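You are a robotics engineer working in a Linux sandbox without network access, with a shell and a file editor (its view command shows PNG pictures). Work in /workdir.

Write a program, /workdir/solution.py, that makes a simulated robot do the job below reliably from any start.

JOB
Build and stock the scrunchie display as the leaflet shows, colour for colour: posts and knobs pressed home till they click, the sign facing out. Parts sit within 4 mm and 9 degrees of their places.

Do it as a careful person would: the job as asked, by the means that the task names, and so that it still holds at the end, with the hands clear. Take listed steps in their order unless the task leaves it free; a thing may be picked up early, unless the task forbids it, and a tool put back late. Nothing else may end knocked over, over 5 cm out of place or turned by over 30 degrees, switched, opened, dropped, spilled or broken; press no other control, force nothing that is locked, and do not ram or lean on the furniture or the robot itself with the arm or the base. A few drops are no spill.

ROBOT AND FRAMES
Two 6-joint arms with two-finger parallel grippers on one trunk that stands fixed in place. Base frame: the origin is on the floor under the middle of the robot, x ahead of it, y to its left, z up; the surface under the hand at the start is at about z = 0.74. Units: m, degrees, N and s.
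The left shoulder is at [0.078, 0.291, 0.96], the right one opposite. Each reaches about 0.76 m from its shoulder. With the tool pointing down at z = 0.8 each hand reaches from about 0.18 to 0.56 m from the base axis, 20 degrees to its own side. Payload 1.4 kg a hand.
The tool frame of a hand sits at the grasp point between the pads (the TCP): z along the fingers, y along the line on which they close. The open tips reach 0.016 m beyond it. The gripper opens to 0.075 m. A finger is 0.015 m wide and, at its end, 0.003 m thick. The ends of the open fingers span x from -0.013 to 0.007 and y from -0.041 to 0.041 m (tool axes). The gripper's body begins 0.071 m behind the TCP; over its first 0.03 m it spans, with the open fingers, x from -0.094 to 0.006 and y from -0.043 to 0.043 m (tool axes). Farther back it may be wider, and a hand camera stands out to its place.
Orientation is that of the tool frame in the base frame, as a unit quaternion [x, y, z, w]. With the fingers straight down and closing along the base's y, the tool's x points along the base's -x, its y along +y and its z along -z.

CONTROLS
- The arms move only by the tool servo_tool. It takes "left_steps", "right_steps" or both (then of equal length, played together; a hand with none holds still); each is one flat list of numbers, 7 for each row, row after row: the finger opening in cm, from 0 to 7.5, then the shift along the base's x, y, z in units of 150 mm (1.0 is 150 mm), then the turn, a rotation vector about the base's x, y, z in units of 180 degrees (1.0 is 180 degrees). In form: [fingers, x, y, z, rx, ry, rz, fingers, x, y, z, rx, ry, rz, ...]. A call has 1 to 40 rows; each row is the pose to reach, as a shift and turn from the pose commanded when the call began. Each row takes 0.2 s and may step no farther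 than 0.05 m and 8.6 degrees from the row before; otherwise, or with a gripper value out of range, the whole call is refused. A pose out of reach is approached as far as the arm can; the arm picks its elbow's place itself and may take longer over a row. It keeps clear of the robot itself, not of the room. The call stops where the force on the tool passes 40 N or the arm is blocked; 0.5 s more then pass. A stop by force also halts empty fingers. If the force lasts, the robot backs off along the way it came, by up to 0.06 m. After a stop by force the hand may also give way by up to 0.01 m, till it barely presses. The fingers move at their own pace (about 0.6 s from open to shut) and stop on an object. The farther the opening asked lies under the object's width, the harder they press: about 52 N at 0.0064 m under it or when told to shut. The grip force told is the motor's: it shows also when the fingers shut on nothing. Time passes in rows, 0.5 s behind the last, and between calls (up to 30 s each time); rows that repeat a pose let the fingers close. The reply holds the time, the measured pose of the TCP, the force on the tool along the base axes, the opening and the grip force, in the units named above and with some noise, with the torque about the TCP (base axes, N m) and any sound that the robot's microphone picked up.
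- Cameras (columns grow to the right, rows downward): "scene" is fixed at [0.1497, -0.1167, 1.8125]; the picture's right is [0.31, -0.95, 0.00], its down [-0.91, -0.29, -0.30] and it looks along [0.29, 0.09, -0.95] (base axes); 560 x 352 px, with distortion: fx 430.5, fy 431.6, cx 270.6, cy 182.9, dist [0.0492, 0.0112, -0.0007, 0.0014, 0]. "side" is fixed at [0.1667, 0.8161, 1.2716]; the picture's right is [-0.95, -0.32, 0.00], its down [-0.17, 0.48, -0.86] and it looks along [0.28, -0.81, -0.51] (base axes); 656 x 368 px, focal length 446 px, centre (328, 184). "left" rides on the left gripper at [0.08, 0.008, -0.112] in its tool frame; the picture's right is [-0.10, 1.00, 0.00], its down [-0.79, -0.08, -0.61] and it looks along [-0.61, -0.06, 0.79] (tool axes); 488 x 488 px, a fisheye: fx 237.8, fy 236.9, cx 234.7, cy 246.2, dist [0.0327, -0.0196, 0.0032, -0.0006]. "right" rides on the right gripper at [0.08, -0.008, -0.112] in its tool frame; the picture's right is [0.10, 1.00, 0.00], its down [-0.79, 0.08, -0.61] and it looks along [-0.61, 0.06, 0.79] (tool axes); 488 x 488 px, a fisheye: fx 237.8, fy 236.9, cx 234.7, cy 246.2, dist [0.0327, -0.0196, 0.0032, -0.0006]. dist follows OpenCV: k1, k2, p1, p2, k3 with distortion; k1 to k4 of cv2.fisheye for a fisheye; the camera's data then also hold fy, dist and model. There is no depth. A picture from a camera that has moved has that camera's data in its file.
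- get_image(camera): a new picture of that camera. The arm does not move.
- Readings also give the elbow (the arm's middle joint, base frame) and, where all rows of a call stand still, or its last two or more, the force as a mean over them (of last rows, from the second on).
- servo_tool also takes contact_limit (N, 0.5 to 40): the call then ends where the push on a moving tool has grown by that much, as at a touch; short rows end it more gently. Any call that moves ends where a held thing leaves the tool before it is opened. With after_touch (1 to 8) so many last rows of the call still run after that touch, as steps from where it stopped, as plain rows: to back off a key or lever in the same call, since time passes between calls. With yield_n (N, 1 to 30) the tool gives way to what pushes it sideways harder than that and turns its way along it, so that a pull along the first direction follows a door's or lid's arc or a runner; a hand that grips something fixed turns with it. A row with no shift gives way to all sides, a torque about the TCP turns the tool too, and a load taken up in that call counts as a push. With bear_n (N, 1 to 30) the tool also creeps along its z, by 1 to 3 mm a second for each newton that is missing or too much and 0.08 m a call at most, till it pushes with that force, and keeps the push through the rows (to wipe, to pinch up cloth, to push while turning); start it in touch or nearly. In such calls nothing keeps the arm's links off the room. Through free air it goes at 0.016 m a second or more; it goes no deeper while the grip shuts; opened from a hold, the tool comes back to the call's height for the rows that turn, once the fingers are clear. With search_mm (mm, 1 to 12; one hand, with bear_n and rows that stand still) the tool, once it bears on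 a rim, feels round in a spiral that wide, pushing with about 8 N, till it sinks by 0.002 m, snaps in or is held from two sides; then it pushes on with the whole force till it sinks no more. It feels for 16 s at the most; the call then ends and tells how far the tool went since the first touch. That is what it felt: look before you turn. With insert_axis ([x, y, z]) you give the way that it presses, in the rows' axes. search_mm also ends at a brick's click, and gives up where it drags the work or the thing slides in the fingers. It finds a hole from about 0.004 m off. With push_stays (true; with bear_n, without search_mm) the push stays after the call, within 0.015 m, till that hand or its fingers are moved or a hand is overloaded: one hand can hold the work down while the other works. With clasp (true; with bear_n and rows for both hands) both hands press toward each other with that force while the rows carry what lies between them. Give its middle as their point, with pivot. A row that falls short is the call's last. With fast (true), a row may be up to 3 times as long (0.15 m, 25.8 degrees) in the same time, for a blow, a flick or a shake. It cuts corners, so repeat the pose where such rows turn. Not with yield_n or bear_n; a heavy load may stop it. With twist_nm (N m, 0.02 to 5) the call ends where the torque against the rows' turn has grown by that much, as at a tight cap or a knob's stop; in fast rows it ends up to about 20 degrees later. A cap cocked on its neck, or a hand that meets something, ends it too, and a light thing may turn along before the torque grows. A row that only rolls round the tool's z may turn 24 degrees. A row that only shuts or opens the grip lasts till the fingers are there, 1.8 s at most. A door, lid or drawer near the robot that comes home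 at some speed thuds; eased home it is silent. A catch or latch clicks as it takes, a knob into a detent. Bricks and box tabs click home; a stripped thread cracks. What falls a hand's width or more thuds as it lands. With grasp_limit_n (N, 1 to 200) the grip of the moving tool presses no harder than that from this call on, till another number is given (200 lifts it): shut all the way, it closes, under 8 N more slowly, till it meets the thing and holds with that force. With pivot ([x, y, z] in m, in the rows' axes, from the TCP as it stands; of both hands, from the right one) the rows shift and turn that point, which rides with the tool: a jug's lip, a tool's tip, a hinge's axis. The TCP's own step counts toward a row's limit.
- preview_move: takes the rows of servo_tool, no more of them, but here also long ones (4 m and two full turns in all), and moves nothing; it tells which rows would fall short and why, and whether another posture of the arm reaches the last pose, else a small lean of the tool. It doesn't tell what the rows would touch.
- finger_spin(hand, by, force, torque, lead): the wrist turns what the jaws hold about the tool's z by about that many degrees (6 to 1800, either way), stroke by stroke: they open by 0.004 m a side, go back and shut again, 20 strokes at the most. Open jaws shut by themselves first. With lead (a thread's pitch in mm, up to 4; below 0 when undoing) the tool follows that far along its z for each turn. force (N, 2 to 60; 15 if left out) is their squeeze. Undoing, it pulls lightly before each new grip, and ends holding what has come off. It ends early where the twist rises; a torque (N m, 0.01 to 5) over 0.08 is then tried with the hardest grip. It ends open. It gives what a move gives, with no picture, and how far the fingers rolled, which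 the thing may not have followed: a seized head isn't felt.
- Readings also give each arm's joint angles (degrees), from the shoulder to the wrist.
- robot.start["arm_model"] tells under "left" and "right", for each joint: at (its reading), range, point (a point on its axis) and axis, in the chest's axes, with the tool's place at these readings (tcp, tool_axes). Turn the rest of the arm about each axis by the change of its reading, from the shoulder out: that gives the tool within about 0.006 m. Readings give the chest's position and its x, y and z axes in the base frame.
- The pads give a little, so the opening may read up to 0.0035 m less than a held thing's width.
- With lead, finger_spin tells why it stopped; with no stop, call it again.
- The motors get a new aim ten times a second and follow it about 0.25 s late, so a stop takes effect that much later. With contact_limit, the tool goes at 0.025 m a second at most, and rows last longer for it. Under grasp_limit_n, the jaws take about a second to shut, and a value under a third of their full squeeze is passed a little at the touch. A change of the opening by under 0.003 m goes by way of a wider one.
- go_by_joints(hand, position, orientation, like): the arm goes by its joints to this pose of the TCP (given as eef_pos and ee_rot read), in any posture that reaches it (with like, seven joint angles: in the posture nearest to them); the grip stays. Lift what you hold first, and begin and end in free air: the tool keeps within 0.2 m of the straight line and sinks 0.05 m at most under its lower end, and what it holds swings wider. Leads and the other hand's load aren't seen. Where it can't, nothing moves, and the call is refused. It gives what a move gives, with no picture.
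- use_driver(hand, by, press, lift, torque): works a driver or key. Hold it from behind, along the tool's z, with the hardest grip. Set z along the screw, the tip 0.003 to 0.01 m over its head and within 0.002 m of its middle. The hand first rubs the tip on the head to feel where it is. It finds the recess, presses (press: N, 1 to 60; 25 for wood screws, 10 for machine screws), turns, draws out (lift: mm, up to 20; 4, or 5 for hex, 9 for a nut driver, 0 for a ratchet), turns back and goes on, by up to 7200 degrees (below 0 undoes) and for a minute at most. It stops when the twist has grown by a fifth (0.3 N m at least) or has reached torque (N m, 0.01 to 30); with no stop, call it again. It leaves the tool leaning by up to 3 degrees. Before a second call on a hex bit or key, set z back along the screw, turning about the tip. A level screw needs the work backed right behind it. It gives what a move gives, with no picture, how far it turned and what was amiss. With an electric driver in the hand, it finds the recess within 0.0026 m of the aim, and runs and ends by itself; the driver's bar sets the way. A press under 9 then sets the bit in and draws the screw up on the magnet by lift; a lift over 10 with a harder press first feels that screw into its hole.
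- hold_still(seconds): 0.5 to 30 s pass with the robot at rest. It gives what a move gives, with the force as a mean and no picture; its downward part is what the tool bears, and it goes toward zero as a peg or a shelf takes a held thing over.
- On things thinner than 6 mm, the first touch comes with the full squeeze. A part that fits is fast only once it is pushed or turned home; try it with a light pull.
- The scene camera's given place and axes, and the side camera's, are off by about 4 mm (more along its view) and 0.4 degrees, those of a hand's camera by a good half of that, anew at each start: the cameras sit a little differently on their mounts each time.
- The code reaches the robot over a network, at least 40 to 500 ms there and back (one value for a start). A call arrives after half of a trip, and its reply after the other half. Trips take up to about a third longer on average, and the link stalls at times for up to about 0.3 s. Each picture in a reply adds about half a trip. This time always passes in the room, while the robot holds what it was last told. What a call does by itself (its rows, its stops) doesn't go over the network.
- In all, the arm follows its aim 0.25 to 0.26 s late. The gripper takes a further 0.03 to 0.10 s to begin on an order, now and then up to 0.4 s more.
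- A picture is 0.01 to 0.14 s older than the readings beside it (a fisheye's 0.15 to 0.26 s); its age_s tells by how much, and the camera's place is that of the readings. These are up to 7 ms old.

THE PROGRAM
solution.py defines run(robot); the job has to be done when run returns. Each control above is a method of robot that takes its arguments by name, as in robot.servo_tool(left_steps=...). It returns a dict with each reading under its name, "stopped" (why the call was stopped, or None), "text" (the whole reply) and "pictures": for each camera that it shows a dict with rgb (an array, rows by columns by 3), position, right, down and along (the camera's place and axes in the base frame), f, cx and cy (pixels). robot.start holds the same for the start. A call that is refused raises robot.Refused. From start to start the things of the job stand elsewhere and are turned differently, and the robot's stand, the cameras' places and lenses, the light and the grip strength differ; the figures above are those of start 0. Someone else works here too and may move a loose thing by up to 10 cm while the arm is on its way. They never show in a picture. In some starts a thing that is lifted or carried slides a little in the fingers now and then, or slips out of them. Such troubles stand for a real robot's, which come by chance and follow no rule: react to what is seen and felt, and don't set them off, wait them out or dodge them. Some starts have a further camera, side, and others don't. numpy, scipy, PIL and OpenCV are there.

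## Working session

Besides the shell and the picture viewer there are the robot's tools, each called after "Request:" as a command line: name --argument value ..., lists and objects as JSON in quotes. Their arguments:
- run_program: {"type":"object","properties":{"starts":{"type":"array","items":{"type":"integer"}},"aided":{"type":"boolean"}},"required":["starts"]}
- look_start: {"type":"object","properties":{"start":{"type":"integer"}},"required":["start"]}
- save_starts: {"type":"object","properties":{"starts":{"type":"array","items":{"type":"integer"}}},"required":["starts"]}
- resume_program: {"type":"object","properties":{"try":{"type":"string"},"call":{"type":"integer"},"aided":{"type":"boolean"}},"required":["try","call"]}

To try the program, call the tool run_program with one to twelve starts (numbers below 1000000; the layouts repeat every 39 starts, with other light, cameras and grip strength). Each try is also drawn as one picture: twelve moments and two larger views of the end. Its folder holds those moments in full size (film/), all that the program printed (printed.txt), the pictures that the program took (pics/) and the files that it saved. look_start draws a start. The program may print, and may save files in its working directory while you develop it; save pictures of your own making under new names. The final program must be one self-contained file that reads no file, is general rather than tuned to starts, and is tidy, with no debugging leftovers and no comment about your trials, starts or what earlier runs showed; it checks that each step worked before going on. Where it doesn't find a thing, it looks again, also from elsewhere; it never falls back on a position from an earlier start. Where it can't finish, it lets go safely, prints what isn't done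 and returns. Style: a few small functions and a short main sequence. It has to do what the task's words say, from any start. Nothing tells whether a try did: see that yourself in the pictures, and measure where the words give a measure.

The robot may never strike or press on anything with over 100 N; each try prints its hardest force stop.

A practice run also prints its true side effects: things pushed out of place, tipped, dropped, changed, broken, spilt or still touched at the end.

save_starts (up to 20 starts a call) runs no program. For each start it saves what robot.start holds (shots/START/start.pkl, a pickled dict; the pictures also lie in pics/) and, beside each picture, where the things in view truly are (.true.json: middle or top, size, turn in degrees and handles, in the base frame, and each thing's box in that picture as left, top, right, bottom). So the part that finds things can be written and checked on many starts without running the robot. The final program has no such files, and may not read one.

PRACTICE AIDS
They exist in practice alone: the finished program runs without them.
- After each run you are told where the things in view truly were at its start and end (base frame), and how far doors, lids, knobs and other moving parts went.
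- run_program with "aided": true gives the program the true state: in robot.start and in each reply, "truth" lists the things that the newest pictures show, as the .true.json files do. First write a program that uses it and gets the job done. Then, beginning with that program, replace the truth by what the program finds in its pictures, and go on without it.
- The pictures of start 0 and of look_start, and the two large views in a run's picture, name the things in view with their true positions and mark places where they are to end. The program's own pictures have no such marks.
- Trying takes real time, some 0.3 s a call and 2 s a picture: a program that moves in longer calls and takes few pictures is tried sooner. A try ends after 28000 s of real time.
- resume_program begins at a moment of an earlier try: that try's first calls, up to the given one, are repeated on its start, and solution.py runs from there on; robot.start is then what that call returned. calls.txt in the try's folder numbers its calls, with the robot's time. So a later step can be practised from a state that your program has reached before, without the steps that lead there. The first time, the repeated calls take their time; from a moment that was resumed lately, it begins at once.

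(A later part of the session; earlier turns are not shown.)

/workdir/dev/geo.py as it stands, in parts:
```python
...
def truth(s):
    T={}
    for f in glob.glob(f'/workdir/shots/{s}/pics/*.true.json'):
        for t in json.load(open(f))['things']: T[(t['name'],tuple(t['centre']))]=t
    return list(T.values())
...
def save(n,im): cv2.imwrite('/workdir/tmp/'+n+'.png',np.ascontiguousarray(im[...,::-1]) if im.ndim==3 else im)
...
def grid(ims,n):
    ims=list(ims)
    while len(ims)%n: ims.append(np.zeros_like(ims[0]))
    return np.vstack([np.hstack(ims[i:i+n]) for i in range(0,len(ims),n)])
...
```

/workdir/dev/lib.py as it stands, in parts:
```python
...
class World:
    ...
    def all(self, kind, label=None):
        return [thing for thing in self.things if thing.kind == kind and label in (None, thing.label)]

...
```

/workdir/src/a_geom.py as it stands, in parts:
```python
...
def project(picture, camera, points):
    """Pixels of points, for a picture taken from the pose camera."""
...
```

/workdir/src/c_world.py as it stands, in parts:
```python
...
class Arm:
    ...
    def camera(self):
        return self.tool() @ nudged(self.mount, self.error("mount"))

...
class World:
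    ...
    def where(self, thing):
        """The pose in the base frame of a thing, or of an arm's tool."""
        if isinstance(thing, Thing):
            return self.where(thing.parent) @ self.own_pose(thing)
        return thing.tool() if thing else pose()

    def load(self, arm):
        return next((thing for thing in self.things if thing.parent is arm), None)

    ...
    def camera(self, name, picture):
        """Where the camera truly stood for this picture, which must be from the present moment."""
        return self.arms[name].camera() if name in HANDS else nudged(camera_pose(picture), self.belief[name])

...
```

```bash
cd /workdir/dev; cat > t45.py <<'E'
from dbg import *
ims=[]
for s in (24,35,36):
    for f in sorted(glob.glob(f'/workdir/runs/016_start{s}/snap/*.pkl'))[-6:]:
        w,name,pic,T=pickle.load(open(f,'rb')); t=max([t for t in geo.truth(s) if 'knob' in t['name']],key=lambda t:t['tilt'])
        k=min(w.all('knob'),key=lambda k:np.linalg.norm(w.where(k)[:3,3]-t['centre'])); u=project(pic,w.camera(name,pic),w.where(k)[:3,3])
        im=cv2.resize(cv2.getRectSubPix(pic['rgb'],(100,100),tuple(u)),(300,300),interpolation=cv2.INTER_CUBIC); ims.append(np.uint8(255*(im/255)**0.7))
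geo.save('a',geo.grid(ims,6))
E
python t45.py
```

```text
(no output)
```

View /workdir/tmp/a.png

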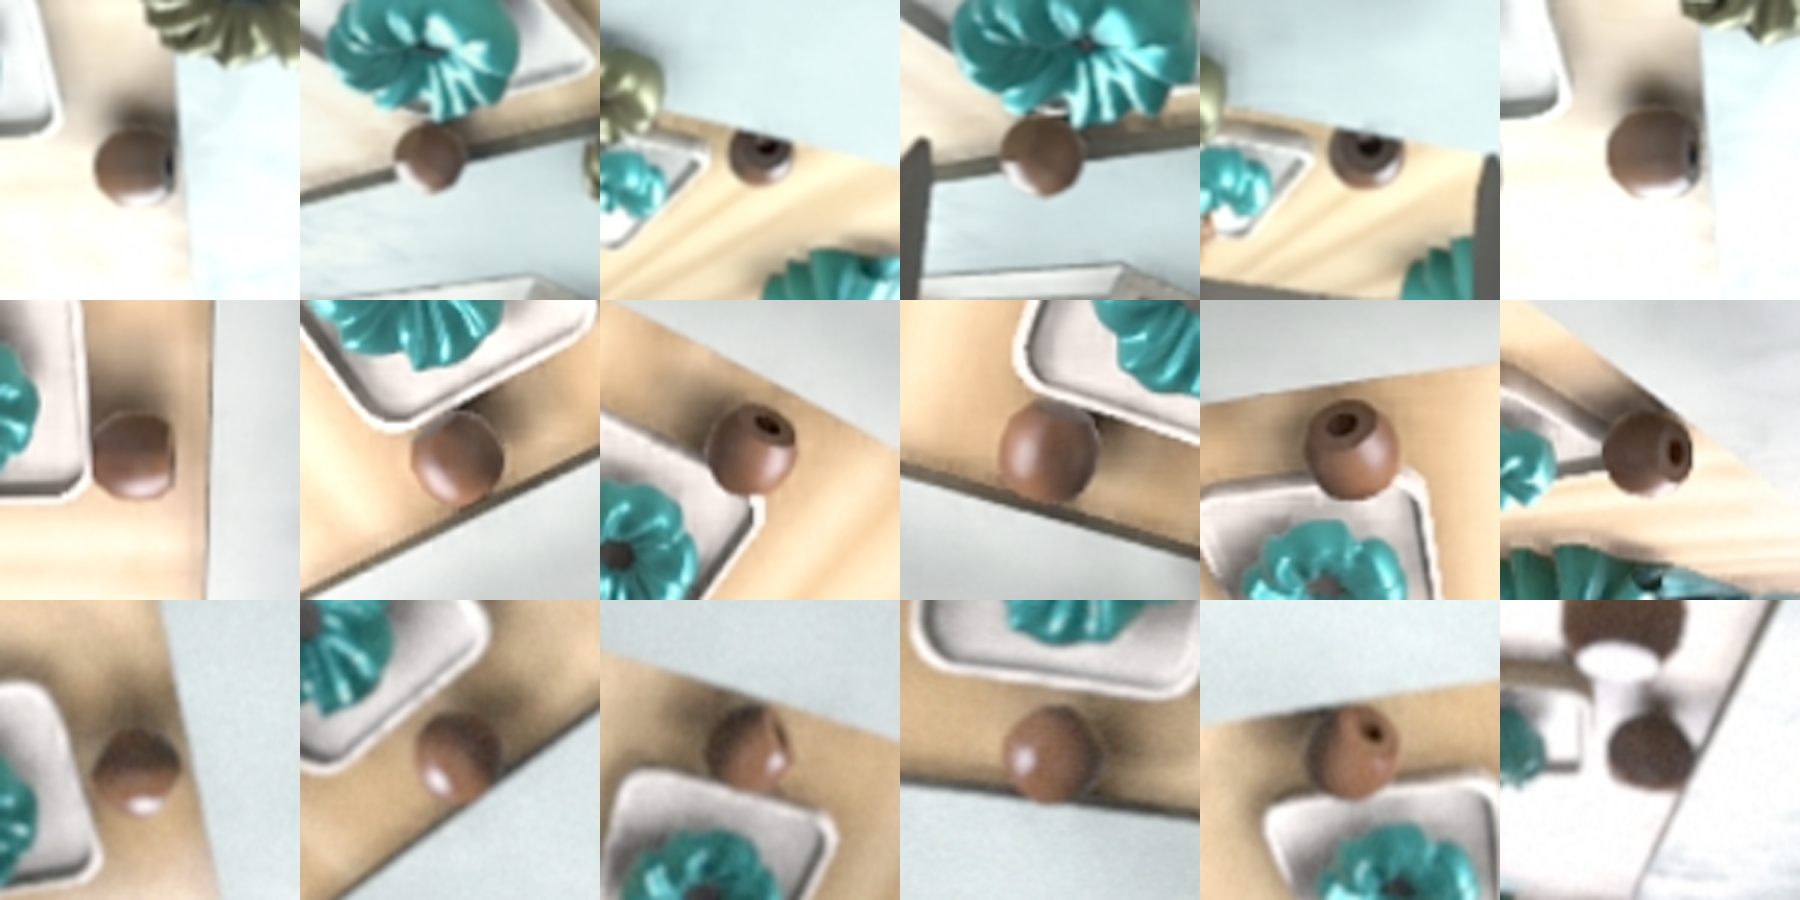

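```bash
cd /workdir; wc -l src/*.py dev/*.py | tail -70; cat src/a_geom.py src/b_vision.py
```

```text
   163 src/a_geom.py
   181 src/b_vision.py
   262 src/c_world.py
   172 src/d1_plan.py
   145 src/d2_find.py
   121 src/e1_move.py
   128 src/e2_watch.py
   217 src/f_job.py
    22 dev/basic.py
     3 dev/build.py
    10 dev/crop.py
    24 dev/dbg.py
     4 dev/ed.py
    92 dev/edge0.py
     3 dev/full.py
    46 dev/geo.py
    80 dev/harness.py
    35 dev/kin.py
    10 dev/leaf.py
  1389 dev/lib.py
     9 dev/ov.py
    13 dev/t1.py
    12 dev/t10.py
    21 dev/t11.py
    21 dev/t12.py
    20 dev/t13.py
    20 dev/t14.py
    12 dev/t2.py
     9 dev/t20.py
    16 dev/t21.py
    25 dev/t22.py
     9 dev/t23.py
     8 dev/t24.py
    28 dev/t25.py
     8 dev/t26.py
    28 dev/t27.py
     9 dev/t28.py
     7 dev/t29.py
    29 dev/t3.py
    25 dev/t30.py
    15 dev/t31.py
    12 dev/t32.py
    52 dev/t4.py
    14 dev/t40.py
    10 dev/t41.py
    18 dev/t42.py
    15 dev/t43.py
     6 dev/t44.py
     8 dev/t45.py
    20 dev/t5.py
     7 dev/t6.py
    16 dev/t7.py
    11 dev/t8.py
    13 dev/t9.py
  3653 total
import re
from collections import namedtuple
from itertools import permutations, product

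import cv2
import numpy as np
from scipy.ndimage import gaussian_filter1d
from scipy.spatial.transform import Rotation

HANDS, WIDEST = {"left": 1, "right": -1}, 0.075
X, Y, Z = np.eye(3)

# Measures of the parts (m). Every thing has its own frame, with z up when it stands as it should.
TABLE_Z, MAT_Z, PLINTH_Z = 0.740, 0.752, 0.780
MAT_HALF = np.array([0.29, 0.361, 0.006])
PLINTH_HALF = np.array([0.125, 0.055, 0.014])
HOLE_X = {"short": -0.08, "tall": 0.0, "medium": 0.08}
HOLE_Y, HOLE_R = 0.016, 0.006
SLOT_Y, SLOT_HALF = -0.0373, np.array([0.046, 0.003, 0.0])
RACK_HALF = np.array([0.085, 0.018, 0.01])
SIGN_HALF = np.array([0.045, 0.0025, 0.0225])
HOLDER_HALF, SIGN_SUNK = np.array([0.027, 0.012, 0.008]), 0.0105
POST_LENGTH = {"short": 0.072, "medium": 0.0915, "tall": 0.111}
POST_R, TENON_R, TENON, PEG_R, PEG = 0.008, 0.0057, 0.018, 0.004, 0.009
RING_R, RING_TUBE, RING_HALF = 0.0262, 0.009, 0.0097
KNOB_R, KNOB_HALF = 0.0135, 0.012
HALF_SIZES = {"mat": MAT_HALF, "plinth": PLINTH_HALF, "rack": RACK_HALF, "sign": SIGN_HALF, "holder": HOLDER_HALF,
              "ring": np.array([RING_R, RING_R, RING_HALF]), "knob": np.array([KNOB_R, KNOB_R, KNOB_HALF])}
PARTS = ("post", "ring", "knob", "sign")


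# ---------------------------------------------------------------- poses and cameras

def unit(v):
    return v / (np.linalg.norm(v, axis=-1, keepdims=True) + 1e-12)


def turn(axis, degrees):
    """Rotation matrices; axis and angle may be stacks."""
    angle = np.radians(np.asarray(degrees, float))[..., None, None]
    k = np.cross(np.eye(3), axis[..., None, :])
    return np.eye(3) + np.sin(angle) * k + (1 - np.cos(angle)) * (k @ k)


def pose(position=(0, 0, 0), rotation=np.eye(3)):
    """4 x 4 poses; position and rotation may be stacks."""
    position = np.asarray(position, float)
    out = np.zeros(np.broadcast_shapes(position.shape[:-1], rotation.shape[:-2]) + (4, 4))
    out[..., :3, :3], out[..., :3, 3], out[..., 3, 3] = rotation, position, 1
    return out


def place(frame, points):
    return np.asarray(points, float) @ np.swapaxes(frame[..., :3, :3], -1, -2) + (
        frame[..., None, :3, 3] if frame.ndim > 2 else frame[:3, 3])


def inverse(frame):
    return np.linalg.inv(frame)


def nudged(frame, twist):
    """The pose shifted by twist[:3] and turned about its own origin by twist[3:], in the outer axes."""
    spin = turn(unit(twist[..., 3:]), np.degrees(np.linalg.norm(twist[..., 3:], axis=-1)))
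    return pose(frame[..., :3, 3] + twist[..., :3], spin @ frame[..., :3, :3])


def twist_between(a, b):
    return np.r_[b[:3, 3] - a[:3, 3], Rotation.from_matrix(b[:3, :3] @ a[:3, :3].T).as_rotvec()]


def shifted(frame, shift):
    return pose(shift) @ frame


def camera_pose(picture):
    axes = np.array([picture["right"], picture["down"], picture["along"]], float).T
    return pose(picture["position"], Rotation.from_matrix(axes).as_matrix())


def project(picture, camera, points):
    """Pixels of points, for a picture taken from the pose camera."""
    x, y, z = np.moveaxis((points - camera[:3, 3]) @ camera[:3, :3], -1, 0)
    k = picture.get("dist", np.zeros(5))
    if picture.get("model") == "fisheye":
        r = np.hypot(x, y) + 1e-12
        angle = np.minimum(np.arctan2(r, z), 1.7)
        scale = angle * np.polyval([k[3], k[2], k[1], k[0], 1], angle ** 2) / r
        u, v = x * scale, y * scale
    else:
        x, y = x / np.maximum(z, 1e-3), y / np.maximum(z, 1e-3)
        r2 = np.minimum(x * x + y * y, 1.5)
        scale = np.polyval([k[4], k[1], k[0], 1], r2)
        u = x * scale + 2 * k[2] * x * y + k[3] * (r2 + 2 * x * x)
        v = y * scale + 2 * k[3] * x * y + k[2] * (r2 + 2 * y * y)
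    return np.stack([picture["f"] * u + picture["cx"], picture.get("fy", picture["f"]) * v + picture["cy"]], -1)


def sample(image, pixels, outside=0):
    pixels = np.clip(pixels, -9, 9999).astype(np.float32)
    return cv2.remap(image, pixels[..., 0], pixels[..., 1], cv2.INTER_LINEAR, borderValue=outside)


def cover(mask, pixels):
    cv2.fillConvexPoly(mask, cv2.convexHull(pixels.round().astype(np.int32)), 1)


# ---------------------------------------------------------------- the arms' kinematics

UPPER_ARM, FOREARM, ELBOW_BEND = 0.264, 0.2523, 13.76
WRIST_LINK, TCP_FROM_WRIST = 0.074, np.array([0.044, 0.0, 0.1663])
HAND_CENTRE = np.array([-0.035, 0.0, -0.1])
JOINT_LOW = np.array([-148, -88, ELBOW_BEND, -88, 2, -118])
JOINT_HIGH = np.array([173, 118, 175, 88, 178, 118])
FRICTION = np.array([0.13, 0.42, 0.38, 0.38, 0.24, 0.22])
STAND_CENTRE, STAND_HALF = np.array([0.044, 0, 0.827]), np.array([0.12, 0.435, 0.03])


def arm_base(side):
    return np.array([0.06, 0.3 * side, 0.96])


def forward(side, joints):
    """Tool poses for joint angles (degrees), with a point on each joint's axis and that axis."""
    chain = [(0 * X, -side * Z, 0), (0.02 * X, Y, 0), (UPPER_ARM * Z, Y, ELBOW_BEND), (FOREARM * Z, Y, -ELBOW_BEND),
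             (WRIST_LINK * Z, -side * X, 90), (0 * X, -side * Z, 0)]
    frame, points, axes = pose(arm_base(side)), [], []
    for k, (link, axis, zero) in enumerate(chain):
        frame = frame @ pose(link, turn(axis, joints[..., k] - zero))
        points.append(frame[..., :3, 3])
        axes.append(frame[..., :3, :3] @ axis)
    return frame @ pose(TCP_FROM_WRIST), np.stack(points, -2), np.stack(axes, -2)


def joints_for(side, tool):
    """Joint angles for tool poses, and the degrees to spare at the tightest joint (negative: out of reach)."""
    rotation = tool[..., :3, :3]
    wrist = tool[..., :3, 3] - rotation @ TCP_FROM_WRIST - arm_base(side)
    heading = np.degrees(np.arctan2(wrist[..., 1], wrist[..., 0]))
    local = turn(Z, -heading) @ rotation
    pitch = np.arctan2(local[..., 0, 2], local[..., 2, 2]) % (2 * np.pi)
    lean = np.degrees(np.arcsin(np.clip(-local[..., 1, 2], -1, 1)))
    roll = np.degrees(np.arctan2(local[..., 1, 0], local[..., 1, 1]))
    out = np.hypot(wrist[..., 0], wrist[..., 1]) - 0.02 - WRIST_LINK * np.sin(pitch)
    up = wrist[..., 2] - WRIST_LINK * np.cos(pitch)
    cosine = (out ** 2 + up ** 2 - UPPER_ARM ** 2 - FOREARM ** 2) / (2 * UPPER_ARM * FOREARM)
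    bend = np.arccos(np.clip(cosine, -1, 1))
    shoulder = np.degrees(np.arctan2(out, up) - np.arctan2(FOREARM * np.sin(bend), UPPER_ARM + FOREARM * np.cos(bend)))
    elbow = np.degrees(bend) + ELBOW_BEND
    joints = np.stack([-side * heading, shoulder, elbow, np.degrees(pitch) - shoulder - elbow,
                       90 - side * lean, -side * roll], -1)
    return joints, spare_of(joints) - 50 * np.maximum(cosine - 1, 0)


def spare_of(joints):
    """Degrees left to the nearest limit; a nearly straight elbow counts as one."""
    spare = np.minimum(joints - JOINT_LOW, JOINT_HIGH - joints)
    return np.minimum(spare.min(-1), (joints[..., 2] - ELBOW_BEND) / 2 - 5)


def tool_rotation(yaw, tilt):
    """Fingers down, leaning forward by tilt, with the camera behind them when looking along yaw."""
    return turn(Z, yaw) @ turn(Y, 180 - np.asarray(tilt, float))


# ---------------------------------------------------------------- outlines of the things

# How the logarithm of R, G and B changes from the inside of an edge to its outside.
ANY, BRIGHTER, WARMER = np.zeros(3), np.ones(3) / 3, np.array([3.0, -1.8, -1.2])
FINGER_FRONT = np.array([[0.0076, 0.0018, 0.0121], [0.0076, 0.0064, -0.0141], [0.0076, 0.0204, -0.0477]])
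FINGER_BACK = np.array([[-0.0179, 0, 0], [-0.038, 0, -0.032]])
FINGER_ROOT = np.array([[0.007, 0.027, -0.062], [0.007, -0.002, -0.062], [-0.005, 0, 0.016]])


def edge(points, along, outward, cue, slack=0.0):
    """Rows of: point, direction along the edge, outward direction, colour cue, looseness of the model."""
    return np.hstack([np.broadcast_to(part, (len(points), np.size(part) if np.ndim(part) < 2 else 3))
                      for part in (points, along, outward, cue, slack)])


def line(a, b, outward, cue, step, slack=0.0):
    count = max(1, round(np.linalg.norm(b - a) / step))
    return edge(a + (np.arange(count)[:, None] + 0.5) / count * (b - a), unit(b - a), outward, cue, slack)


def spokes(count):
    return turn(Z, np.arange(count) * 360 / count) @ X


def rectangle(centre, half, step, cue_for):
    """The four sides of a level rectangle; cue_for(a point of a side, its outward direction) gives the cue."""
    sides = [(centre + out * half, np.cross(Z, out) * half, out) for out in (X, -X, Y, -Y)]
    return [line(mid - arm, mid + arm, out, cue_for(mid, out), step) for mid, arm, out in sides]


def mat_outline(eye):
    rows = np.vstack(rectangle(0 * Z, MAT_HALF, 0.008, lambda mid, out: WARMER))
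    rows[:, 2] = np.where(np.sum((eye - rows[:, :3]) * rows[:, 6:9], 1) > 0, -1, 1) * MAT_HALF[2]
    return [rows[(rows[:, 6] < 0.5) | (abs(rows[:, 1]) > 0.27)]]


def block_outline(half, eye):
    """The top of a wooden block: warmer than the mat behind it, brighter than its own sides."""
    return rectangle(half * Z, half, 0.005, lambda mid, out: -BRIGHTER if (eye - mid) @ out > 0 else -WARMER)


def plinth_outline(eye, open_holes, open_slot):
    top, ring = PLINTH_HALF * Z, spokes(12)
    rows = block_outline(PLINTH_HALF, eye)
    rows += [edge(top + [HOLE_X[name], HOLE_Y, 0] + HOLE_R * ring, np.cross(Z, ring), ring, BRIGHTER)
             for name in open_holes]
    return rows + rectangle(top + SLOT_Y * Y, SLOT_HALF, 0.004, lambda mid, out: BRIGHTER) * open_slot


def rod_outline(low, high, radius, eye, step):
    across = unit(np.cross(Z, eye))
    return [line(low * Z + out * radius, high * Z + out * radius, out, ANY, step) for out in (across, -across)]


def rim_outline(height, radius, eye, end):
    """The half of a rod's upper (end 1) or lower (end -1) rim that shows against the background."""
    ring = spokes(16)
    ring = ring[ring @ unit(eye * [1, 1, 0]) * end * np.sign(eye[2] - height) < -0.3]
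    return [edge(height * Z + radius * ring, np.cross(Z, ring), ring, ANY, 0.0003)]


def post_outline(length, eye, free_tenon):
    """A post's origin is the middle of the shoulder above its tenon."""
    top = length - TENON
    rows = rod_outline(0.002, top - PEG - 0.002, POST_R, eye, 0.003) + rod_outline(top - 0.004, top, PEG_R, eye, 0.002)
    rows += rim_outline(top - 0.0005, PEG_R, eye, 1) + rim_outline(0, POST_R, eye, -1)
    if free_tenon:
        rows += rod_outline(-TENON + 0.002, -0.006, TENON_R, eye, 0.002) + rim_outline(-TENON + 0.001, TENON_R, eye, -1)
    return rows


def ring_outline(eye):
    ring = spokes(48)
    core, along = ring * (RING_R - RING_TUBE), np.cross(Z, ring)
    out = unit(np.cross(along, eye - core))
    out *= np.sign(np.sum(out * ring, 1))[:, None]
    return [edge(core + RING_TUBE * out, along, out, ANY, 0.0011)]


def knob_outline(eye):
    view = unit(eye)
    side = unit(np.cross(view, X + 0.01 * Y))
    out = spokes(40)[:, :2] @ [side, np.cross(view, side)]
    points = KNOB_R * (out + view * KNOB_R / np.linalg.norm(eye))
    return [edge(points, np.cross(view, out), out, ANY, 0.0002)[abs(points[:, 2]) < KNOB_HALF - 0.002]]


def sign_outline(eye, sunk):
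    """The edges between a face that shows and one that does not; sunk is how much of the foot is hidden."""
    rows = []
    for a, b in ((X, Y), (X, Z), (Y, Z)):
        arm = np.cross(a, b) * SIGN_HALF
        for face, other in [(i * a, j * b) for i in (1, -1) for j in (1, -1)]:
            mid = (face + other) * SIGN_HALF
            if ((eye - mid) @ face > 0) != ((eye - mid) @ other > 0):
                rows.append(line(mid - arm, mid + arm, face + other, ANY, 0.003))
    return [part[part[:, 2] >= sunk - SIGN_HALF[2]] for part in rows]


def finger_outline(opening):
    rows = []
    for side in (1, -1):
        tip, knee, hip = (FINGER_FRONT + Y * opening / 2) * [1, side, 1]
        back = (FINGER_BACK + Y * opening / 2) * [1, side, 1]
        rows += [line(tip, knee, side * Y, BRIGHTER, 0.003), line(knee, hip, side * Y, BRIGHTER, 0.003),
                 line(*back, -side * Y, BRIGHTER, 0.005), line(tip - side * 0.0015 * Y, tip, X + Z, BRIGHTER, 0.0005)]
    return rows


# ---------------------------------------------------------------- matching outlines with a picture

def find_edges(picture, hidden, pixels, normals, cues, reach):
    """Colour steps along the normal of each pixel: their distances from it, and how well each fits the cue (0 to 1)."""
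    steps = np.arange(-reach - 3, reach + 4)
    rays = pixels[:, None] + steps[:, None] * normals[:, None]
    across, rgb = normals[:, None, ::-1] * [1, -1], picture["rgb"].astype(np.float32)
    colour = sum(sample(rgb, rays + k * across) for k in (-1, 0, 1)) / 3
    size = np.linalg.norm(gaussian_filter1d(colour, 0.8, axis=1, order=1), axis=2)
    slope = gaussian_filter1d(np.log(colour + 12), 1.0, axis=1, order=1)
    grey = slope.mean(2)
    fit = np.where(cues.any(1)[:, None], np.einsum("nsc,nc->ns", slope, cues),
                   np.hypot(0.6 * grey, 2.5 * np.linalg.norm(slope - grey[..., None], axis=2)))
    before, here, after = size[:, :-2], size[:, 1:-1], size[:, 2:]
    distance = steps[1:-1] + 0.5 * (before - after) / np.minimum(before - 2 * here + after, -1e-6)
    clear = cv2.dilate(sample(hidden, rays, 1), np.ones((1, 5)))[:, 1:-1] == 0
    peak = (here > before) & (here >= after) & clear
    return np.where(peak, distance, 0), np.clip((fit[:, 1:-1] - 0.02) / 0.08, 0, 1) * peak, clear[:, reach + 2]


def settle(jacobian, covariance, distance, strength, floor, step, narrowing):
    """Pairs edge points with colour steps, from the prior's range down to the pixel.
    Returns the evidence (vector and information matrix) and how well each point is matched."""
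    leeway = narrowing * np.sqrt(np.sum(jacobian @ covariance * jacobian, 1))
    for share in (1.2, 0.9, 0.7, 0.5, 0.35, 0.25, 0.17, 0.12, 0.08, 0.04, 0, 0):
        sigma = np.hypot(share * leeway, floor)
        near = strength * np.exp(-0.5 * ((distance - (jacobian @ step)[:, None]) / sigma[:, None]) ** 2)
        total = near.sum(1)
        support = total / (total + 0.15)
        target, weight = np.sum(near * distance, 1) / (total + 1e-9), support / (2.5 * sigma ** 2)
        evidence, information = jacobian.T @ (weight * target), jacobian.T @ (jacobian * weight[:, None])
        step = np.linalg.solve(np.eye(len(step)) + covariance @ information, covariance @ evidence)
    return evidence, information, support


class Belief:
    """One Gaussian over named blocks of unknowns."""

    def __init__(self):
        self.index, self.mean, self.covariance = {}, np.zeros(0), np.zeros((0, 0))

    def __getitem__(self, name):
        return self.mean[self.index[name]]

    def restart(self, name, sd):
        if name not in self.index:
            self.index[name] = len(self.mean) + np.arange(len(sd))
            self.mean, self.covariance = np.pad(self.mean, (0, len(sd))), np.pad(self.covariance, (0, len(sd)))
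        rows = self.index[name]
        self.mean[rows] = self.covariance[rows] = self.covariance[:, rows] = 0
        self.loosen(name, sd)

    def loosen(self, name, sd):
        """sd: a deviation for each unknown, or a matrix whose rows are independent ways to be off."""
        ways = np.diag(sd) if np.ndim(sd) == 1 else sd
        self.covariance[np.ix_(self.index[name], self.index[name])] += ways.T @ ways

    def forget(self, name):
        keep = np.setdiff1d(np.arange(len(self.mean)), self.index.pop(name))
        self.mean, self.covariance = self.mean[keep], self.covariance[np.ix_(keep, keep)]
        self.index = {key: np.searchsorted(keep, rows) for key, rows in self.index.items()}

    def gain(self, rows, information):
        prior = self.covariance[np.ix_(rows, rows)]
        return self.covariance[:, rows] @ np.linalg.inv(np.eye(len(rows)) + information @ prior)


def spread(shift, lift=0.0, spin=0.0, tip=0.0):
    """Deviations of a pose: level shift and lift (m), spin about z and tip (degrees)."""
    return np.r_[shift, shift, lift, np.radians([tip, tip, spin])]
```

```bash
cd /workdir; cat src/c_world.py src/d1_plan.py
```

```text
# ---------------------------------------------------------------- what the robot knows

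class Thing:
    """A part or fixture. Its pose is counted from its parent: the arm or the thing that holds it, else the base."""

    def __init__(self, kind, label, half):
        self.kind, self.label, self.half = kind, label, half
        self.frame, self.parent = None, None
        self.sure = self.support = self.in_view = 0.0

    @property
    def held(self):
        return isinstance(self.parent, Arm)

    @property
    def fitted(self):
        return isinstance(self.parent, Thing) and self.parent.kind == "plinth"

    def solid(self, frame):
        """The thing as a box or a cylinder: its pose, half sizes and whether it is round."""
        if self.kind == "post":
            half = POST_LENGTH[self.label] / 2
            return frame @ pose((half - TENON) * Z), np.array([POST_R, POST_R, half]), True
        return frame, self.half, self.kind in ("ring", "knob")

    def corners(self, frame):
        frame, half, is_round = self.solid(frame)
        level = spokes(12) if is_round else np.array([X + Y, X - Y, Y - X, -X - Y])
        return place(frame, np.vstack([level + Z, level - Z]) * half)


class Arm:
    """An arm's readings, and where its tool and camera truly are, by the errors estimated so far."""

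    def __init__(self, name, belief, start):
        self.name, self.side, self.belief = name, HANDS[name], belief
        self.joints, self.play, self.grip = None, np.zeros(6), WIDEST
        self.read(start)
        self.command, self.mount = self.read_tool, inverse(self.read_tool) @ camera_pose(start["pictures"][name])
        errors = {"zero": np.radians([1.2, 1.2, 1.5, 3, 2.5, 3]), "sag": np.radians([0, 1.5, 1.5, 4, 4, 4]),
                  "backlash": np.radians([0.15] * 6), "base": spread(0.012, 0.008, 0, 0.9), "wobble": np.zeros(6),
                  "tool": spread(0.0015, 0.002, 0.3, 0.3), "mount": spread(0.003, 0.003, 0.25, 0.25)}
        for key, sd in errors.items():
            belief.restart((name, key), sd)

    def read(self, reply):
        self.opening = reply[self.name + "_width"]
        self.read_tool = pose(reply[self.name + "_eef_pos"], Rotation.from_quat(reply[self.name + "_ee_rot"]).as_matrix())
        joints = joints_for(self.side, self.read_tool)[0]
        self.play, self.joints = self.play if self.joints is None else self.play_at(joints), joints

    def play_at(self, joints):
        """On which side of its backlash each joint will rest (-1 to 1) at these readings."""
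        change = joints - self.joints
        return np.clip(self.play + np.sign(change) * np.maximum(abs(change) - 0.1, 0) / 0.2, -1, 1)

    def error(self, key):
        return self.belief[self.name, key]

    def joint_terms(self, joints):
        """The factors by which each kind of error turns the joints away from their readings."""
        tool, points, axes = forward(self.side, joints)
        weight = -np.cross(axes, place(tool, [HAND_CENTRE]) - points)[..., 2]
        return {"zero": 1, "sag": weight, "backlash": self.play_at(joints)}

    def offsets(self, joints):
        return np.degrees(sum(self.error(key) * factor for key, factor in self.joint_terms(joints).items()))

    def frames(self):
        """What stands before and after the ideal arm: its displaced mounting, and its displaced fingers."""
        base = pose(arm_base(self.side))
        return nudged(base, self.error("base")) @ inverse(base), nudged(pose(), self.error("tool"))

    def tools_at(self, joints):
        before, after = self.frames()
        return nudged(before @ forward(self.side, joints + self.offsets(joints))[0] @ after, self.error("wobble"))

    def joints_for(self, tools):
        """The readings at which the tool truly has these poses, and the degrees that the joints have to spare."""
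        before, after = self.frames()
        true, spare = joints_for(self.side, inverse(before) @ nudged(tools, -self.error("wobble")) @ inverse(after))
        joints = true - self.offsets(true - self.offsets(true))
        return joints, np.minimum(spare + 1, spare_of(joints))

    def tool(self):
        return self.tools_at(self.joints)

    def camera(self):
        return self.tool() @ nudged(self.mount, self.error("mount"))

    def tool_terms(self):
        """How each block of unknowns shifts and turns the tool."""
        tool, points, axes = forward(self.side, self.joints + self.offsets(self.joints))
        jacobian = np.hstack([np.cross(axes, tool[:3, 3] - points), axes]).T
        terms = {key: jacobian * factor for key, factor in self.joint_terms(self.joints).items()}
        terms.update(base=np.eye(6), tool=np.kron(np.eye(2), tool[:3, :3]), wobble=np.eye(6))
        terms["base"][:3, 3:] = np.cross(np.eye(3), tool[:3, 3] - arm_base(self.side)).T
        return {(self.name, key): block for key, block in terms.items()}


class World:
    """The poses of the things and the errors of the arms and cameras, estimated together from the pictures."""

    def __init__(self, robot):
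        self.robot, self.things, self.belief, self.clicked = robot, [], Belief(), False
        self.arms = {name: Arm(name, self.belief, robot.start) for name in HANDS}
        self.belief.restart("scene", spread(0.005, 0.007, 0.5, 0.5))

    def call(self, control, **arguments):
        reply = getattr(self.robot, control)(**arguments)
        for sound in re.findall("snap|pop", str(reply.get("heard"))):
            self.clicked = sound == "snap"
        if "left_eef_pos" in reply:
            for arm in self.arms.values():
                arm.read(reply)
        return reply

    def add(self, kind, frame, sd, label=None, parent=None, half=None):
        thing = Thing(kind, label, HALF_SIZES.get(kind, half))
        self.things.append(thing)
        self.belief.restart((thing, "swell"), [1.0])
        self.put(thing, frame, sd, parent)
        return thing

    def put(self, thing, frame, sd, parent=None):
        thing.frame, thing.parent = frame, parent
        self.belief.restart(thing, np.zeros(6))
        self.belief.loosen(thing, sd)

    def remove(self, thing):
        self.things.remove(thing)
        self.belief.forget(thing)
        self.belief.forget((thing, "swell"))

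    def own_pose(self, thing):
        return nudged(thing.frame, self.belief[thing])

    def where(self, thing):
        """The pose in the base frame of a thing, or of an arm's tool."""
        if isinstance(thing, Thing):
            return self.where(thing.parent) @ self.own_pose(thing)
        return thing.tool() if thing else pose()

    def load(self, arm):
        return next((thing for thing in self.things if thing.parent is arm), None)

    def all(self, kind, label=None):
        return [thing for thing in self.things if thing.kind == kind and label in (None, thing.label)]

    def one(self, kind, label=None):
        return self.all(kind, label)[0]

    def outline(self, thing, eye):
        if thing.kind == "plinth":
            filled = [post.label for post in self.all("post") if post.fitted]
            return plinth_outline(eye, [name for name in HOLE_X if name not in filled],
                                  not any(sign.fitted for sign in self.all("sign")))
        if thing.kind == "post":
            return post_outline(POST_LENGTH[thing.label], eye, thing.held)
        if thing.kind == "sign":
            return sign_outline(eye, 0 if thing.held else 0.012)
        if thing.kind == "rack":
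            return block_outline(RACK_HALF, eye)
        return {"mat": mat_outline, "ring": ring_outline, "knob": knob_outline}[thing.kind](eye)

    def camera(self, name, picture):
        """Where the camera truly stood for this picture, which must be from the present moment."""
        return self.arms[name].camera() if name in HANDS else nudged(camera_pose(picture), self.belief[name])

    def hidden(self, name, picture, with_fingers=True):
        """The pixels outside the lens's circle or behind the robot."""
        mask = np.zeros(picture["rgb"].shape[:2], np.float32)
        if name in HANDS:
            rows, columns = np.indices(mask.shape)
            mask[np.hypot(columns - picture["cx"], rows - picture["cy"]) > 1.09 * picture["f"]] = 1
            arm = self.arms[name]
            camera, half = inverse(arm.tool()) @ arm.camera(), arm.opening / 2
            finger = np.vstack([FINGER_FRONT, FINGER_BACK, FINGER_ROOT]) + half * Y
            shapes = [np.array([[x, y, z] for x, z in ((0.007, -0.062), (-0.01, -0.16), (-0.05, -0.07))
                                for y in (-half - 0.025, half + 0.025)])]
            for shape in shapes + [finger, finger * [1, -1, 1]] * with_fingers:
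                cover(mask, project(picture, camera, shape))
        else:
            ball = 0.06 * np.vstack([spokes(8), Z, -Z])
            for arm in self.arms.values():
                links = np.vstack([forward(arm.side, arm.joints)[1][:5], place(arm.tool(), [-0.1 * Z - 0.03 * X, -0.03 * Z]),
                                   arm.camera()[:3, 3]])
                for link in zip(links, links[1:]):
                    cover(mask, project(picture, camera_pose(picture), np.vstack([end + ball for end in link])))
        return cv2.dilate(mask, np.ones((3, 3)))

    def masks(self, name, picture, things):
        """For each of these things, the pixels in which the robot or another thing may stand before it."""
        camera, robot = self.camera(name, picture), self.hidden(name, picture)
        corners = {thing: thing.corners(self.where(thing)) for thing in self.things}
        depths = {thing: np.linalg.norm(points - camera[:3, 3], axis=1) for thing, points in corners.items()}
        shapes = {thing: project(picture, camera, points) for thing, points in corners.items()
                  if thing.kind in PARTS and np.min((points - camera[:3, 3]) @ camera[:3, 2]) > 0}
        masks = [robot.copy() if thing else self.hidden(name, picture, False) for thing in things]
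        for thing, mask in zip(things, masks):
            for other, shape in shapes.items():
                if other is not thing and (depths[other].mean() < depths[thing].max() if thing else other.held):
                    cover(mask, shape)
        return masks

    def edge_terms(self, name, picture, thing):
        """For a thing's edge points (thing None: the fingers): pixels, normals, colour cues, looseness and,
        for each block of unknowns, how it moves the points along their normals."""
        camera, arm = self.camera(name, picture), self.arms.get(name)
        frame = self.where(thing or arm)
        rows = np.vstack(self.outline(thing, place(inverse(frame), camera[:3, 3])) if thing
                         else finger_outline(arm.opening))
        points = place(frame, rows[:, :3])
        pixels = project(picture, camera, points)
        slopes = np.stack([project(picture, camera, points + 1e-5 * axis) - pixels for axis in (X, Y, Z)], 1) / 1e-5
        along, outward = (np.einsum("ni,nij->nj", rows[:, k:k + 3] @ frame[:3, :3].T, slopes) for k in (3, 6))
        normals = unit(along[:, ::-1] * [1, -1])
        normals *= np.sign(np.sum(normals * outward, 1))[:, None]
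        pull = np.einsum("nij,nj->ni", slopes, normals)

        def about(origin, axes=pose()):
            return np.hstack([pull, np.cross(points - origin[:3, 3], pull)]) @ np.kron(np.eye(2), axes[:3, :3])

        terms = {(name, "mount"): -about(camera, arm.tool())} if arm else {name: -about(camera)}
        if thing:
            terms[thing, "swell"] = np.hypot(0.3, 0.0002 * np.linalg.norm(pull, axis=1))[:, None]
            terms[thing] = about(frame, self.where(thing.parent))
            if isinstance(thing.parent, Thing):
                terms[thing.parent] = about(self.where(thing.parent))
            if arm and not thing.held:
                terms.update({key: -about(arm.tool()) @ block for key, block in arm.tool_terms().items()})
        return pixels, normals, rows[:, 9:12], np.hypot(0.7, rows[:, 12] * np.linalg.norm(pull, axis=1)), terms

    def match(self, name, picture, things):
        """Updates all the estimates from one picture of these things (None among them: the fingers)."""
        for thing in filter(None, things):
            self.belief.restart((thing, "swell"), [1.0])
        belief, start = self.belief, self.belief.mean.copy()
        for narrowing in (1.0, 0.06):
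            found = []
            for thing, mask in zip(things, self.masks(name, picture, things)):
                pixels, normals, cues, floor, terms = self.edge_terms(name, picture, thing)
                jacobian = np.zeros((len(pixels), len(belief.mean)))
                for key, block in terms.items():
                    jacobian[:, belief.index[key]] = block
                distance, strength, clear = find_edges(picture, mask, pixels, normals, cues, 30)
                done = jacobian @ (belief.mean - start) - (terms[thing, "swell"] @ belief[thing, "swell"] if thing else 0)
                found.append((jacobian, distance + done[:, None], strength, floor, clear))
            jacobian, distance, strength, floor, clear = map(np.concatenate, zip(*found))
            columns = np.flatnonzero(jacobian.any(0))
            evidence, information, support = settle(jacobian[:, columns], belief.covariance[np.ix_(columns, columns)],
                                                    distance, strength, floor, (belief.mean - start)[columns], narrowing)
            gain = belief.gain(columns, information)
            belief.mean = start + gain @ evidence
        belief.covariance = belief.covariance - gain @ information @ belief.covariance[columns]
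        belief.covariance = (belief.covariance + belief.covariance.T) / 2
        cuts = np.cumsum([len(part[0]) for part in found])[:-1]
        for thing, share, shows in zip(things, np.split(support, cuts), np.split(clear, cuts)):
            if thing:
                thing.support, thing.in_view = share[shows].sum() / max(shows.sum(), 1), shows.mean()


# ---------------------------------------------------------------- room to move

def finger_balls():
    """Balls (x, y, z, radius) that fill one finger; y counts from its pad."""
    level, far, thick = np.array([[-0.062, -0.09, 0.027], [-0.048, -0.07, 0.02], [-0.03, -0.046, 0.013],
                                  [-0.014, -0.03, 0.0064], [0, -0.018, 0.004], [0.016, -0.005, 0.003]]).T
    balls = [(-0.003, 0.0015, 0.0145, 0.0015)]
    for z in (0.0108, 0.005, -0.001, -0.008, -0.017, -0.028, -0.042, -0.06):
        r, back = np.interp(z, level, thick) / 2, np.interp(z, level, far)
        count = 1 + int(np.ceil((0.007 - back - 2 * r) / max(1.6 * r, 0.009)))
        balls += [(x, r, z, r) for x in np.linspace(0.007 - r, back + r, count)]
    return np.array(balls)


FINGER_BALLS = finger_balls()
BODY_BALLS = np.array([(x, y, -0.083, 0.013) for x in np.linspace(-0.083, -0.005, 6) for y in np.linspace(-0.032, 0.032, 5)]
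                      + [(-0.044, 0, -0.125, 0.05), (-0.044, 0, -0.166, 0.05), (-0.09, 0, -0.166, 0.045),
                         (0.02, 0, -0.125, 0.02), (0.05, 0, -0.128, 0.02), (0.088, 0, -0.123, 0.024)])
LINE_OF_SIGHT = np.linspace([0.08, 0, -0.112], [0.04, 0, 0.04], 12)
LEAFLET_HALF = np.array([0.03, 0.215, 0.16])
LEAFLET_ON_MAT = pose([0.085, 0, 0.006], turn(Y, 30)) @ pose(LEAFLET_HALF * [1, 0, 1])
RACK_ON_MAT = pose([0.025, 0.039, 0.016], turn(Z, -90))
RACK_SEATS, SIGN_BY_RACK = (-0.06, 0, 0.06), pose([0.165, 0, 0.016])


def solids(world):
    """All that is in the way, each with the gap that the hand must keep from it."""
    mat = world.where(world.one("mat"))
    found = [(pose([0, 0, TABLE_Z - 0.1]), [2, 2, 0.1], False, 0), (mat @ LEAFLET_ON_MAT, LEAFLET_HALF, False, 0.012)]
    return found + [(*thing.solid(world.where(thing)),
                     0 if thing.kind in ("mat", "plinth") or thing.fitted and thing.kind == "ring" else 0.003)
                    for thing in world.things if not thing.held]


def distance_to(points, frame, half, is_round):
    local = abs(place(inverse(frame), points))
    if is_round:
        local[..., 0], local[..., 1] = np.hypot(local[..., 0], local[..., 1]), 0
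    return np.linalg.norm(np.maximum(local - half, 0), axis=-1)


def load_balls(world, thing):
    """Balls that stand for a held thing, in the tool's frame."""
    frame, half, is_round = thing.solid(world.own_pose(thing))
    r = half.min()
    grid = np.stack(np.meshgrid(*[np.linspace(r - h, h - r, int(np.ceil((h - r) / 0.006)) + 1) for h in half]), -1)
    grid = grid[np.hypot(grid[..., 0], grid[..., 1]) <= (half[0] - r + 1e-4 if is_round else 1)]
    return np.c_[place(frame, grid), np.full(len(grid), r)]


def gaps(world, arm, joints, opening, load=None):
    """For a stack of joint angles: by how much the arm keeps more than the needed gap from each solid."""
    finger = FINGER_BALLS + [0, opening / 2, 0, 0]
    balls = np.vstack([finger, finger * [1, -1, 1, 1], BODY_BALLS] + ([load_balls(world, load)] if load else []))
    tools, (read, links, _) = arm.tools_at(joints), forward(arm.side, joints)
    forearm = np.stack([links[:, 3] + share * (links[:, 2] - links[:, 3]) for share in (0, 0.2, 0.4, 0.6)], 1)
    points, radii = np.hstack([place(tools, balls[:, :3]), forearm]), np.r_[balls[:, 3], [0.045] * 4]
    room = [(distance_to(points, *shape) - radii).min(1) - gap for *shape, gap in solids(world)]
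    near_stand = np.hstack([place(tools, balls[:, :3]), place(read, balls[:, :3]), place(tools, LINE_OF_SIGHT)])
    radii = np.r_[balls[:, 3], balls[:, 3], [0.004] * len(LINE_OF_SIGHT)]
    return np.stack(room + [(distance_to(near_stand, pose(STAND_CENTRE), STAND_HALF, False) - radii).min(1) - 0.004], 1)


def stroke_cost(world, arm, tools, rise, opening):
    """How awkward it is to come straight down to each of these tool poses from rise above (inf: impossible)."""
    heights = np.linspace(0, rise, 2 + int(rise / 0.03))
    joints, spare = arm.joints_for(pose(heights[:, None, None] * Z) @ tools.reshape(-1, 4, 4))
    spare = spare.min(0)
    cost, able = np.full(len(spare), np.inf), spare > 3
    if able.any():
        room = np.min([gaps(world, arm, level[able], opening) for level in joints], 0)
        cost[able] = np.where(room.min(1) > 0, 3 * np.sum(np.maximum(1 - room / 0.015, 0) ** 2, 1), np.inf)
        cost[able] += 3 * np.maximum(1 - spare[able] / 15, 0) ** 2 + 0.3 * (joints[0, able, 5] / 90) ** 2
    return cost.reshape(tools.shape[:-2])


# ---------------------------------------------------------------- choosing a grasp

PAD = np.array([-0.001, 0, 0.008])
SPINS = pose(rotation=turn(Z, np.arange(0, 360, 10)))
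OPENING = {"ring": 0.073, "knob": 0.048, "post": 0.04, "sign": 0.03}
WIDTH = {"ring": 0.053, "knob": 0.026, "post": 0.0145, "sign": 0.0045}
SQUEEZE = {"ring": 8, "knob": 200, "post": 200, "sign": 10}
HOVER = 0.05


def grasps(thing):
    """Ways to hold a part: poses of the tool in the part's frame, and how awkward each is."""
    if thing.kind == "sign":
        ways = [(pose([x, 0, 0.013], tool_rotation(side, tilt)), abs(x) * 20 + ((tilt - 25) / 50) ** 2)
                for x, side, tilt in product((-0.028, -0.014, 0, 0.014, 0.028), (0, 180), range(-30, 61, 10))]
    elif thing.kind == "post":
        ways = [(pose(height * Z, tool_rotation(0, tilt)) @ pose([0.004, 0, 0.008]), ((tilt - 35) / 30) ** 2 + 30 * height)
                for height, tilt in product((0.03, 0.04, 0.055, 0.07), (5, 20, 35, 45))
                if height < POST_LENGTH[thing.label] - TENON - PEG]
    else:
        tilts, best = ((-15, 0, 15, 30, 42), 15) if thing.kind == "ring" else ((-50, -40, -15, 0, 15, 30, 42, 55, 65), 20)
        ways = [(pose(rotation=tool_rotation(0, tilt)), ((tilt - best) / 30) ** 2) for tilt in tilts]
    return np.array([way @ pose(-PAD) for way, _ in ways]), np.array([cost for _, cost in ways])


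def pick_turns(thing):
    """How the hand may be turned against a grasp when taking a part, and how awkward each turn is.
    The round parts allow any spin; the sign lets itself be tipped in its holder."""
    if thing.kind != "sign":
        return SPINS, np.zeros(len(SPINS))
    angles, top = np.array([0, 5, -5, 10, -10, 15, -15, 20, -20, 25, -25]), pose(SIGN_HALF * Z)
    return top @ pose(rotation=turn(X, angles)) @ inverse(top), (angles / 8) ** 2


def put_options(world, arm, thing, goal, rise, holds):
    """Tool poses (option, hold) from which a part gets to its goal, and their costs.
    A ring on a post may be let go a little above its seat, where the hand has no room to follow it."""
    turns = SPINS[:1] if thing.kind == "sign" else SPINS
    early = (0, 0.01, 0.02) if thing.kind == "ring" and rise > 0.04 else (0,)
    tools = [shifted(goal, height * Z) @ turns[:, None] @ holds for height in early]
    costs = [stroke_cost(world, arm, level, rise - height, WIDTH[thing.kind] + 0.01) + 250 * height
             for level, height in zip(tools, early)]
    return np.vstack(tools), np.vstack(costs)


Move = namedtuple("Move", "cost thing arm turn hold goal")


def best_move(world, thing, start, goal, rise):
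    """The cheapest way to take a part at start and to lower it by rise to its goal."""
    (holds, awkward), (turns, strain), moves = grasps(thing), pick_turns(thing), []
    for arm in world.arms.values():
        picks = start @ turns[:, None] @ holds
        taking = stroke_cost(world, arm, picks, HOVER, OPENING[thing.kind]) + strain[:, None]
        taking += 8 * abs(picks[..., 2, 1]) * (thing.kind != "sign")
        cost = taking.min(0) + awkward + 0.7 * parked(arm)
        able = np.isfinite(cost)
        if able.any():
            cost[able] += put_options(world, arm, thing, goal, rise, holds[able])[1].min(0)
        k = cost.argmin()
        moves.append(Move(cost[k], thing, arm, turns[taking[:, k].argmin()], holds[k], goal))
    return min(moves, key=lambda move: move.cost)


def free_spots(world, thing, near):
    """Poses on the mat where a loose part could be set down, the roomiest and nearest first."""
    mat = world.where(world.one("mat"))
    spots = place(mat, lattice(np.arange(-0.245, 0.04, 0.02), np.arange(-0.31, 0.32, 0.02), [0.006 + thing.half[2]])).reshape(-1, 3)
    room = np.min([distance_to(spots, *shape) for *shape, _ in solids(world)[1:] if shape[1] is not MAT_HALF], 0) - thing.half[0]
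    chosen = []
    for k in np.argsort(np.linalg.norm(spots - near, axis=1) - 4 * np.minimum(room, 0.045)):
        if room[k] > 0.015 and all(np.linalg.norm(spots[k] - other) > 0.07 for other in chosen):
            chosen.append(spots[k])
    return pose(np.reshape(chosen[:8], (-1, 3)))


def plan_move(world, parts, goal, rise):
    """The best move that takes one of these parts to the goal or, failing that, to a stop on the way there."""
    moves = [best_move(world, part, world.where(part), goal, rise) for part in parts]
    if min(move.cost for move in moves) > 16:
        for part in parts:
            for stop in free_spots(world, part, goal[:3, 3] * [0, 1, 1] + 0.35 * X) if part.kind in ("ring", "knob") else []:
                move = best_move(world, part, world.where(part), stop, 0.03)
                if np.isfinite(move.cost):
                    moves.append(move._replace(cost=move.cost + 4 + best_move(world, part, stop, goal, rise).cost))
    return min(moves, key=lambda move: move.cost)


def parking(arm):
    return pose([0.2, 0.5 * arm.side, 0.98], tool_rotation(45 * arm.side, 10))


def parked(arm):
    return np.linalg.norm(arm.tool()[:3, 3] - parking(arm)[:3, 3]) < 0.06
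```

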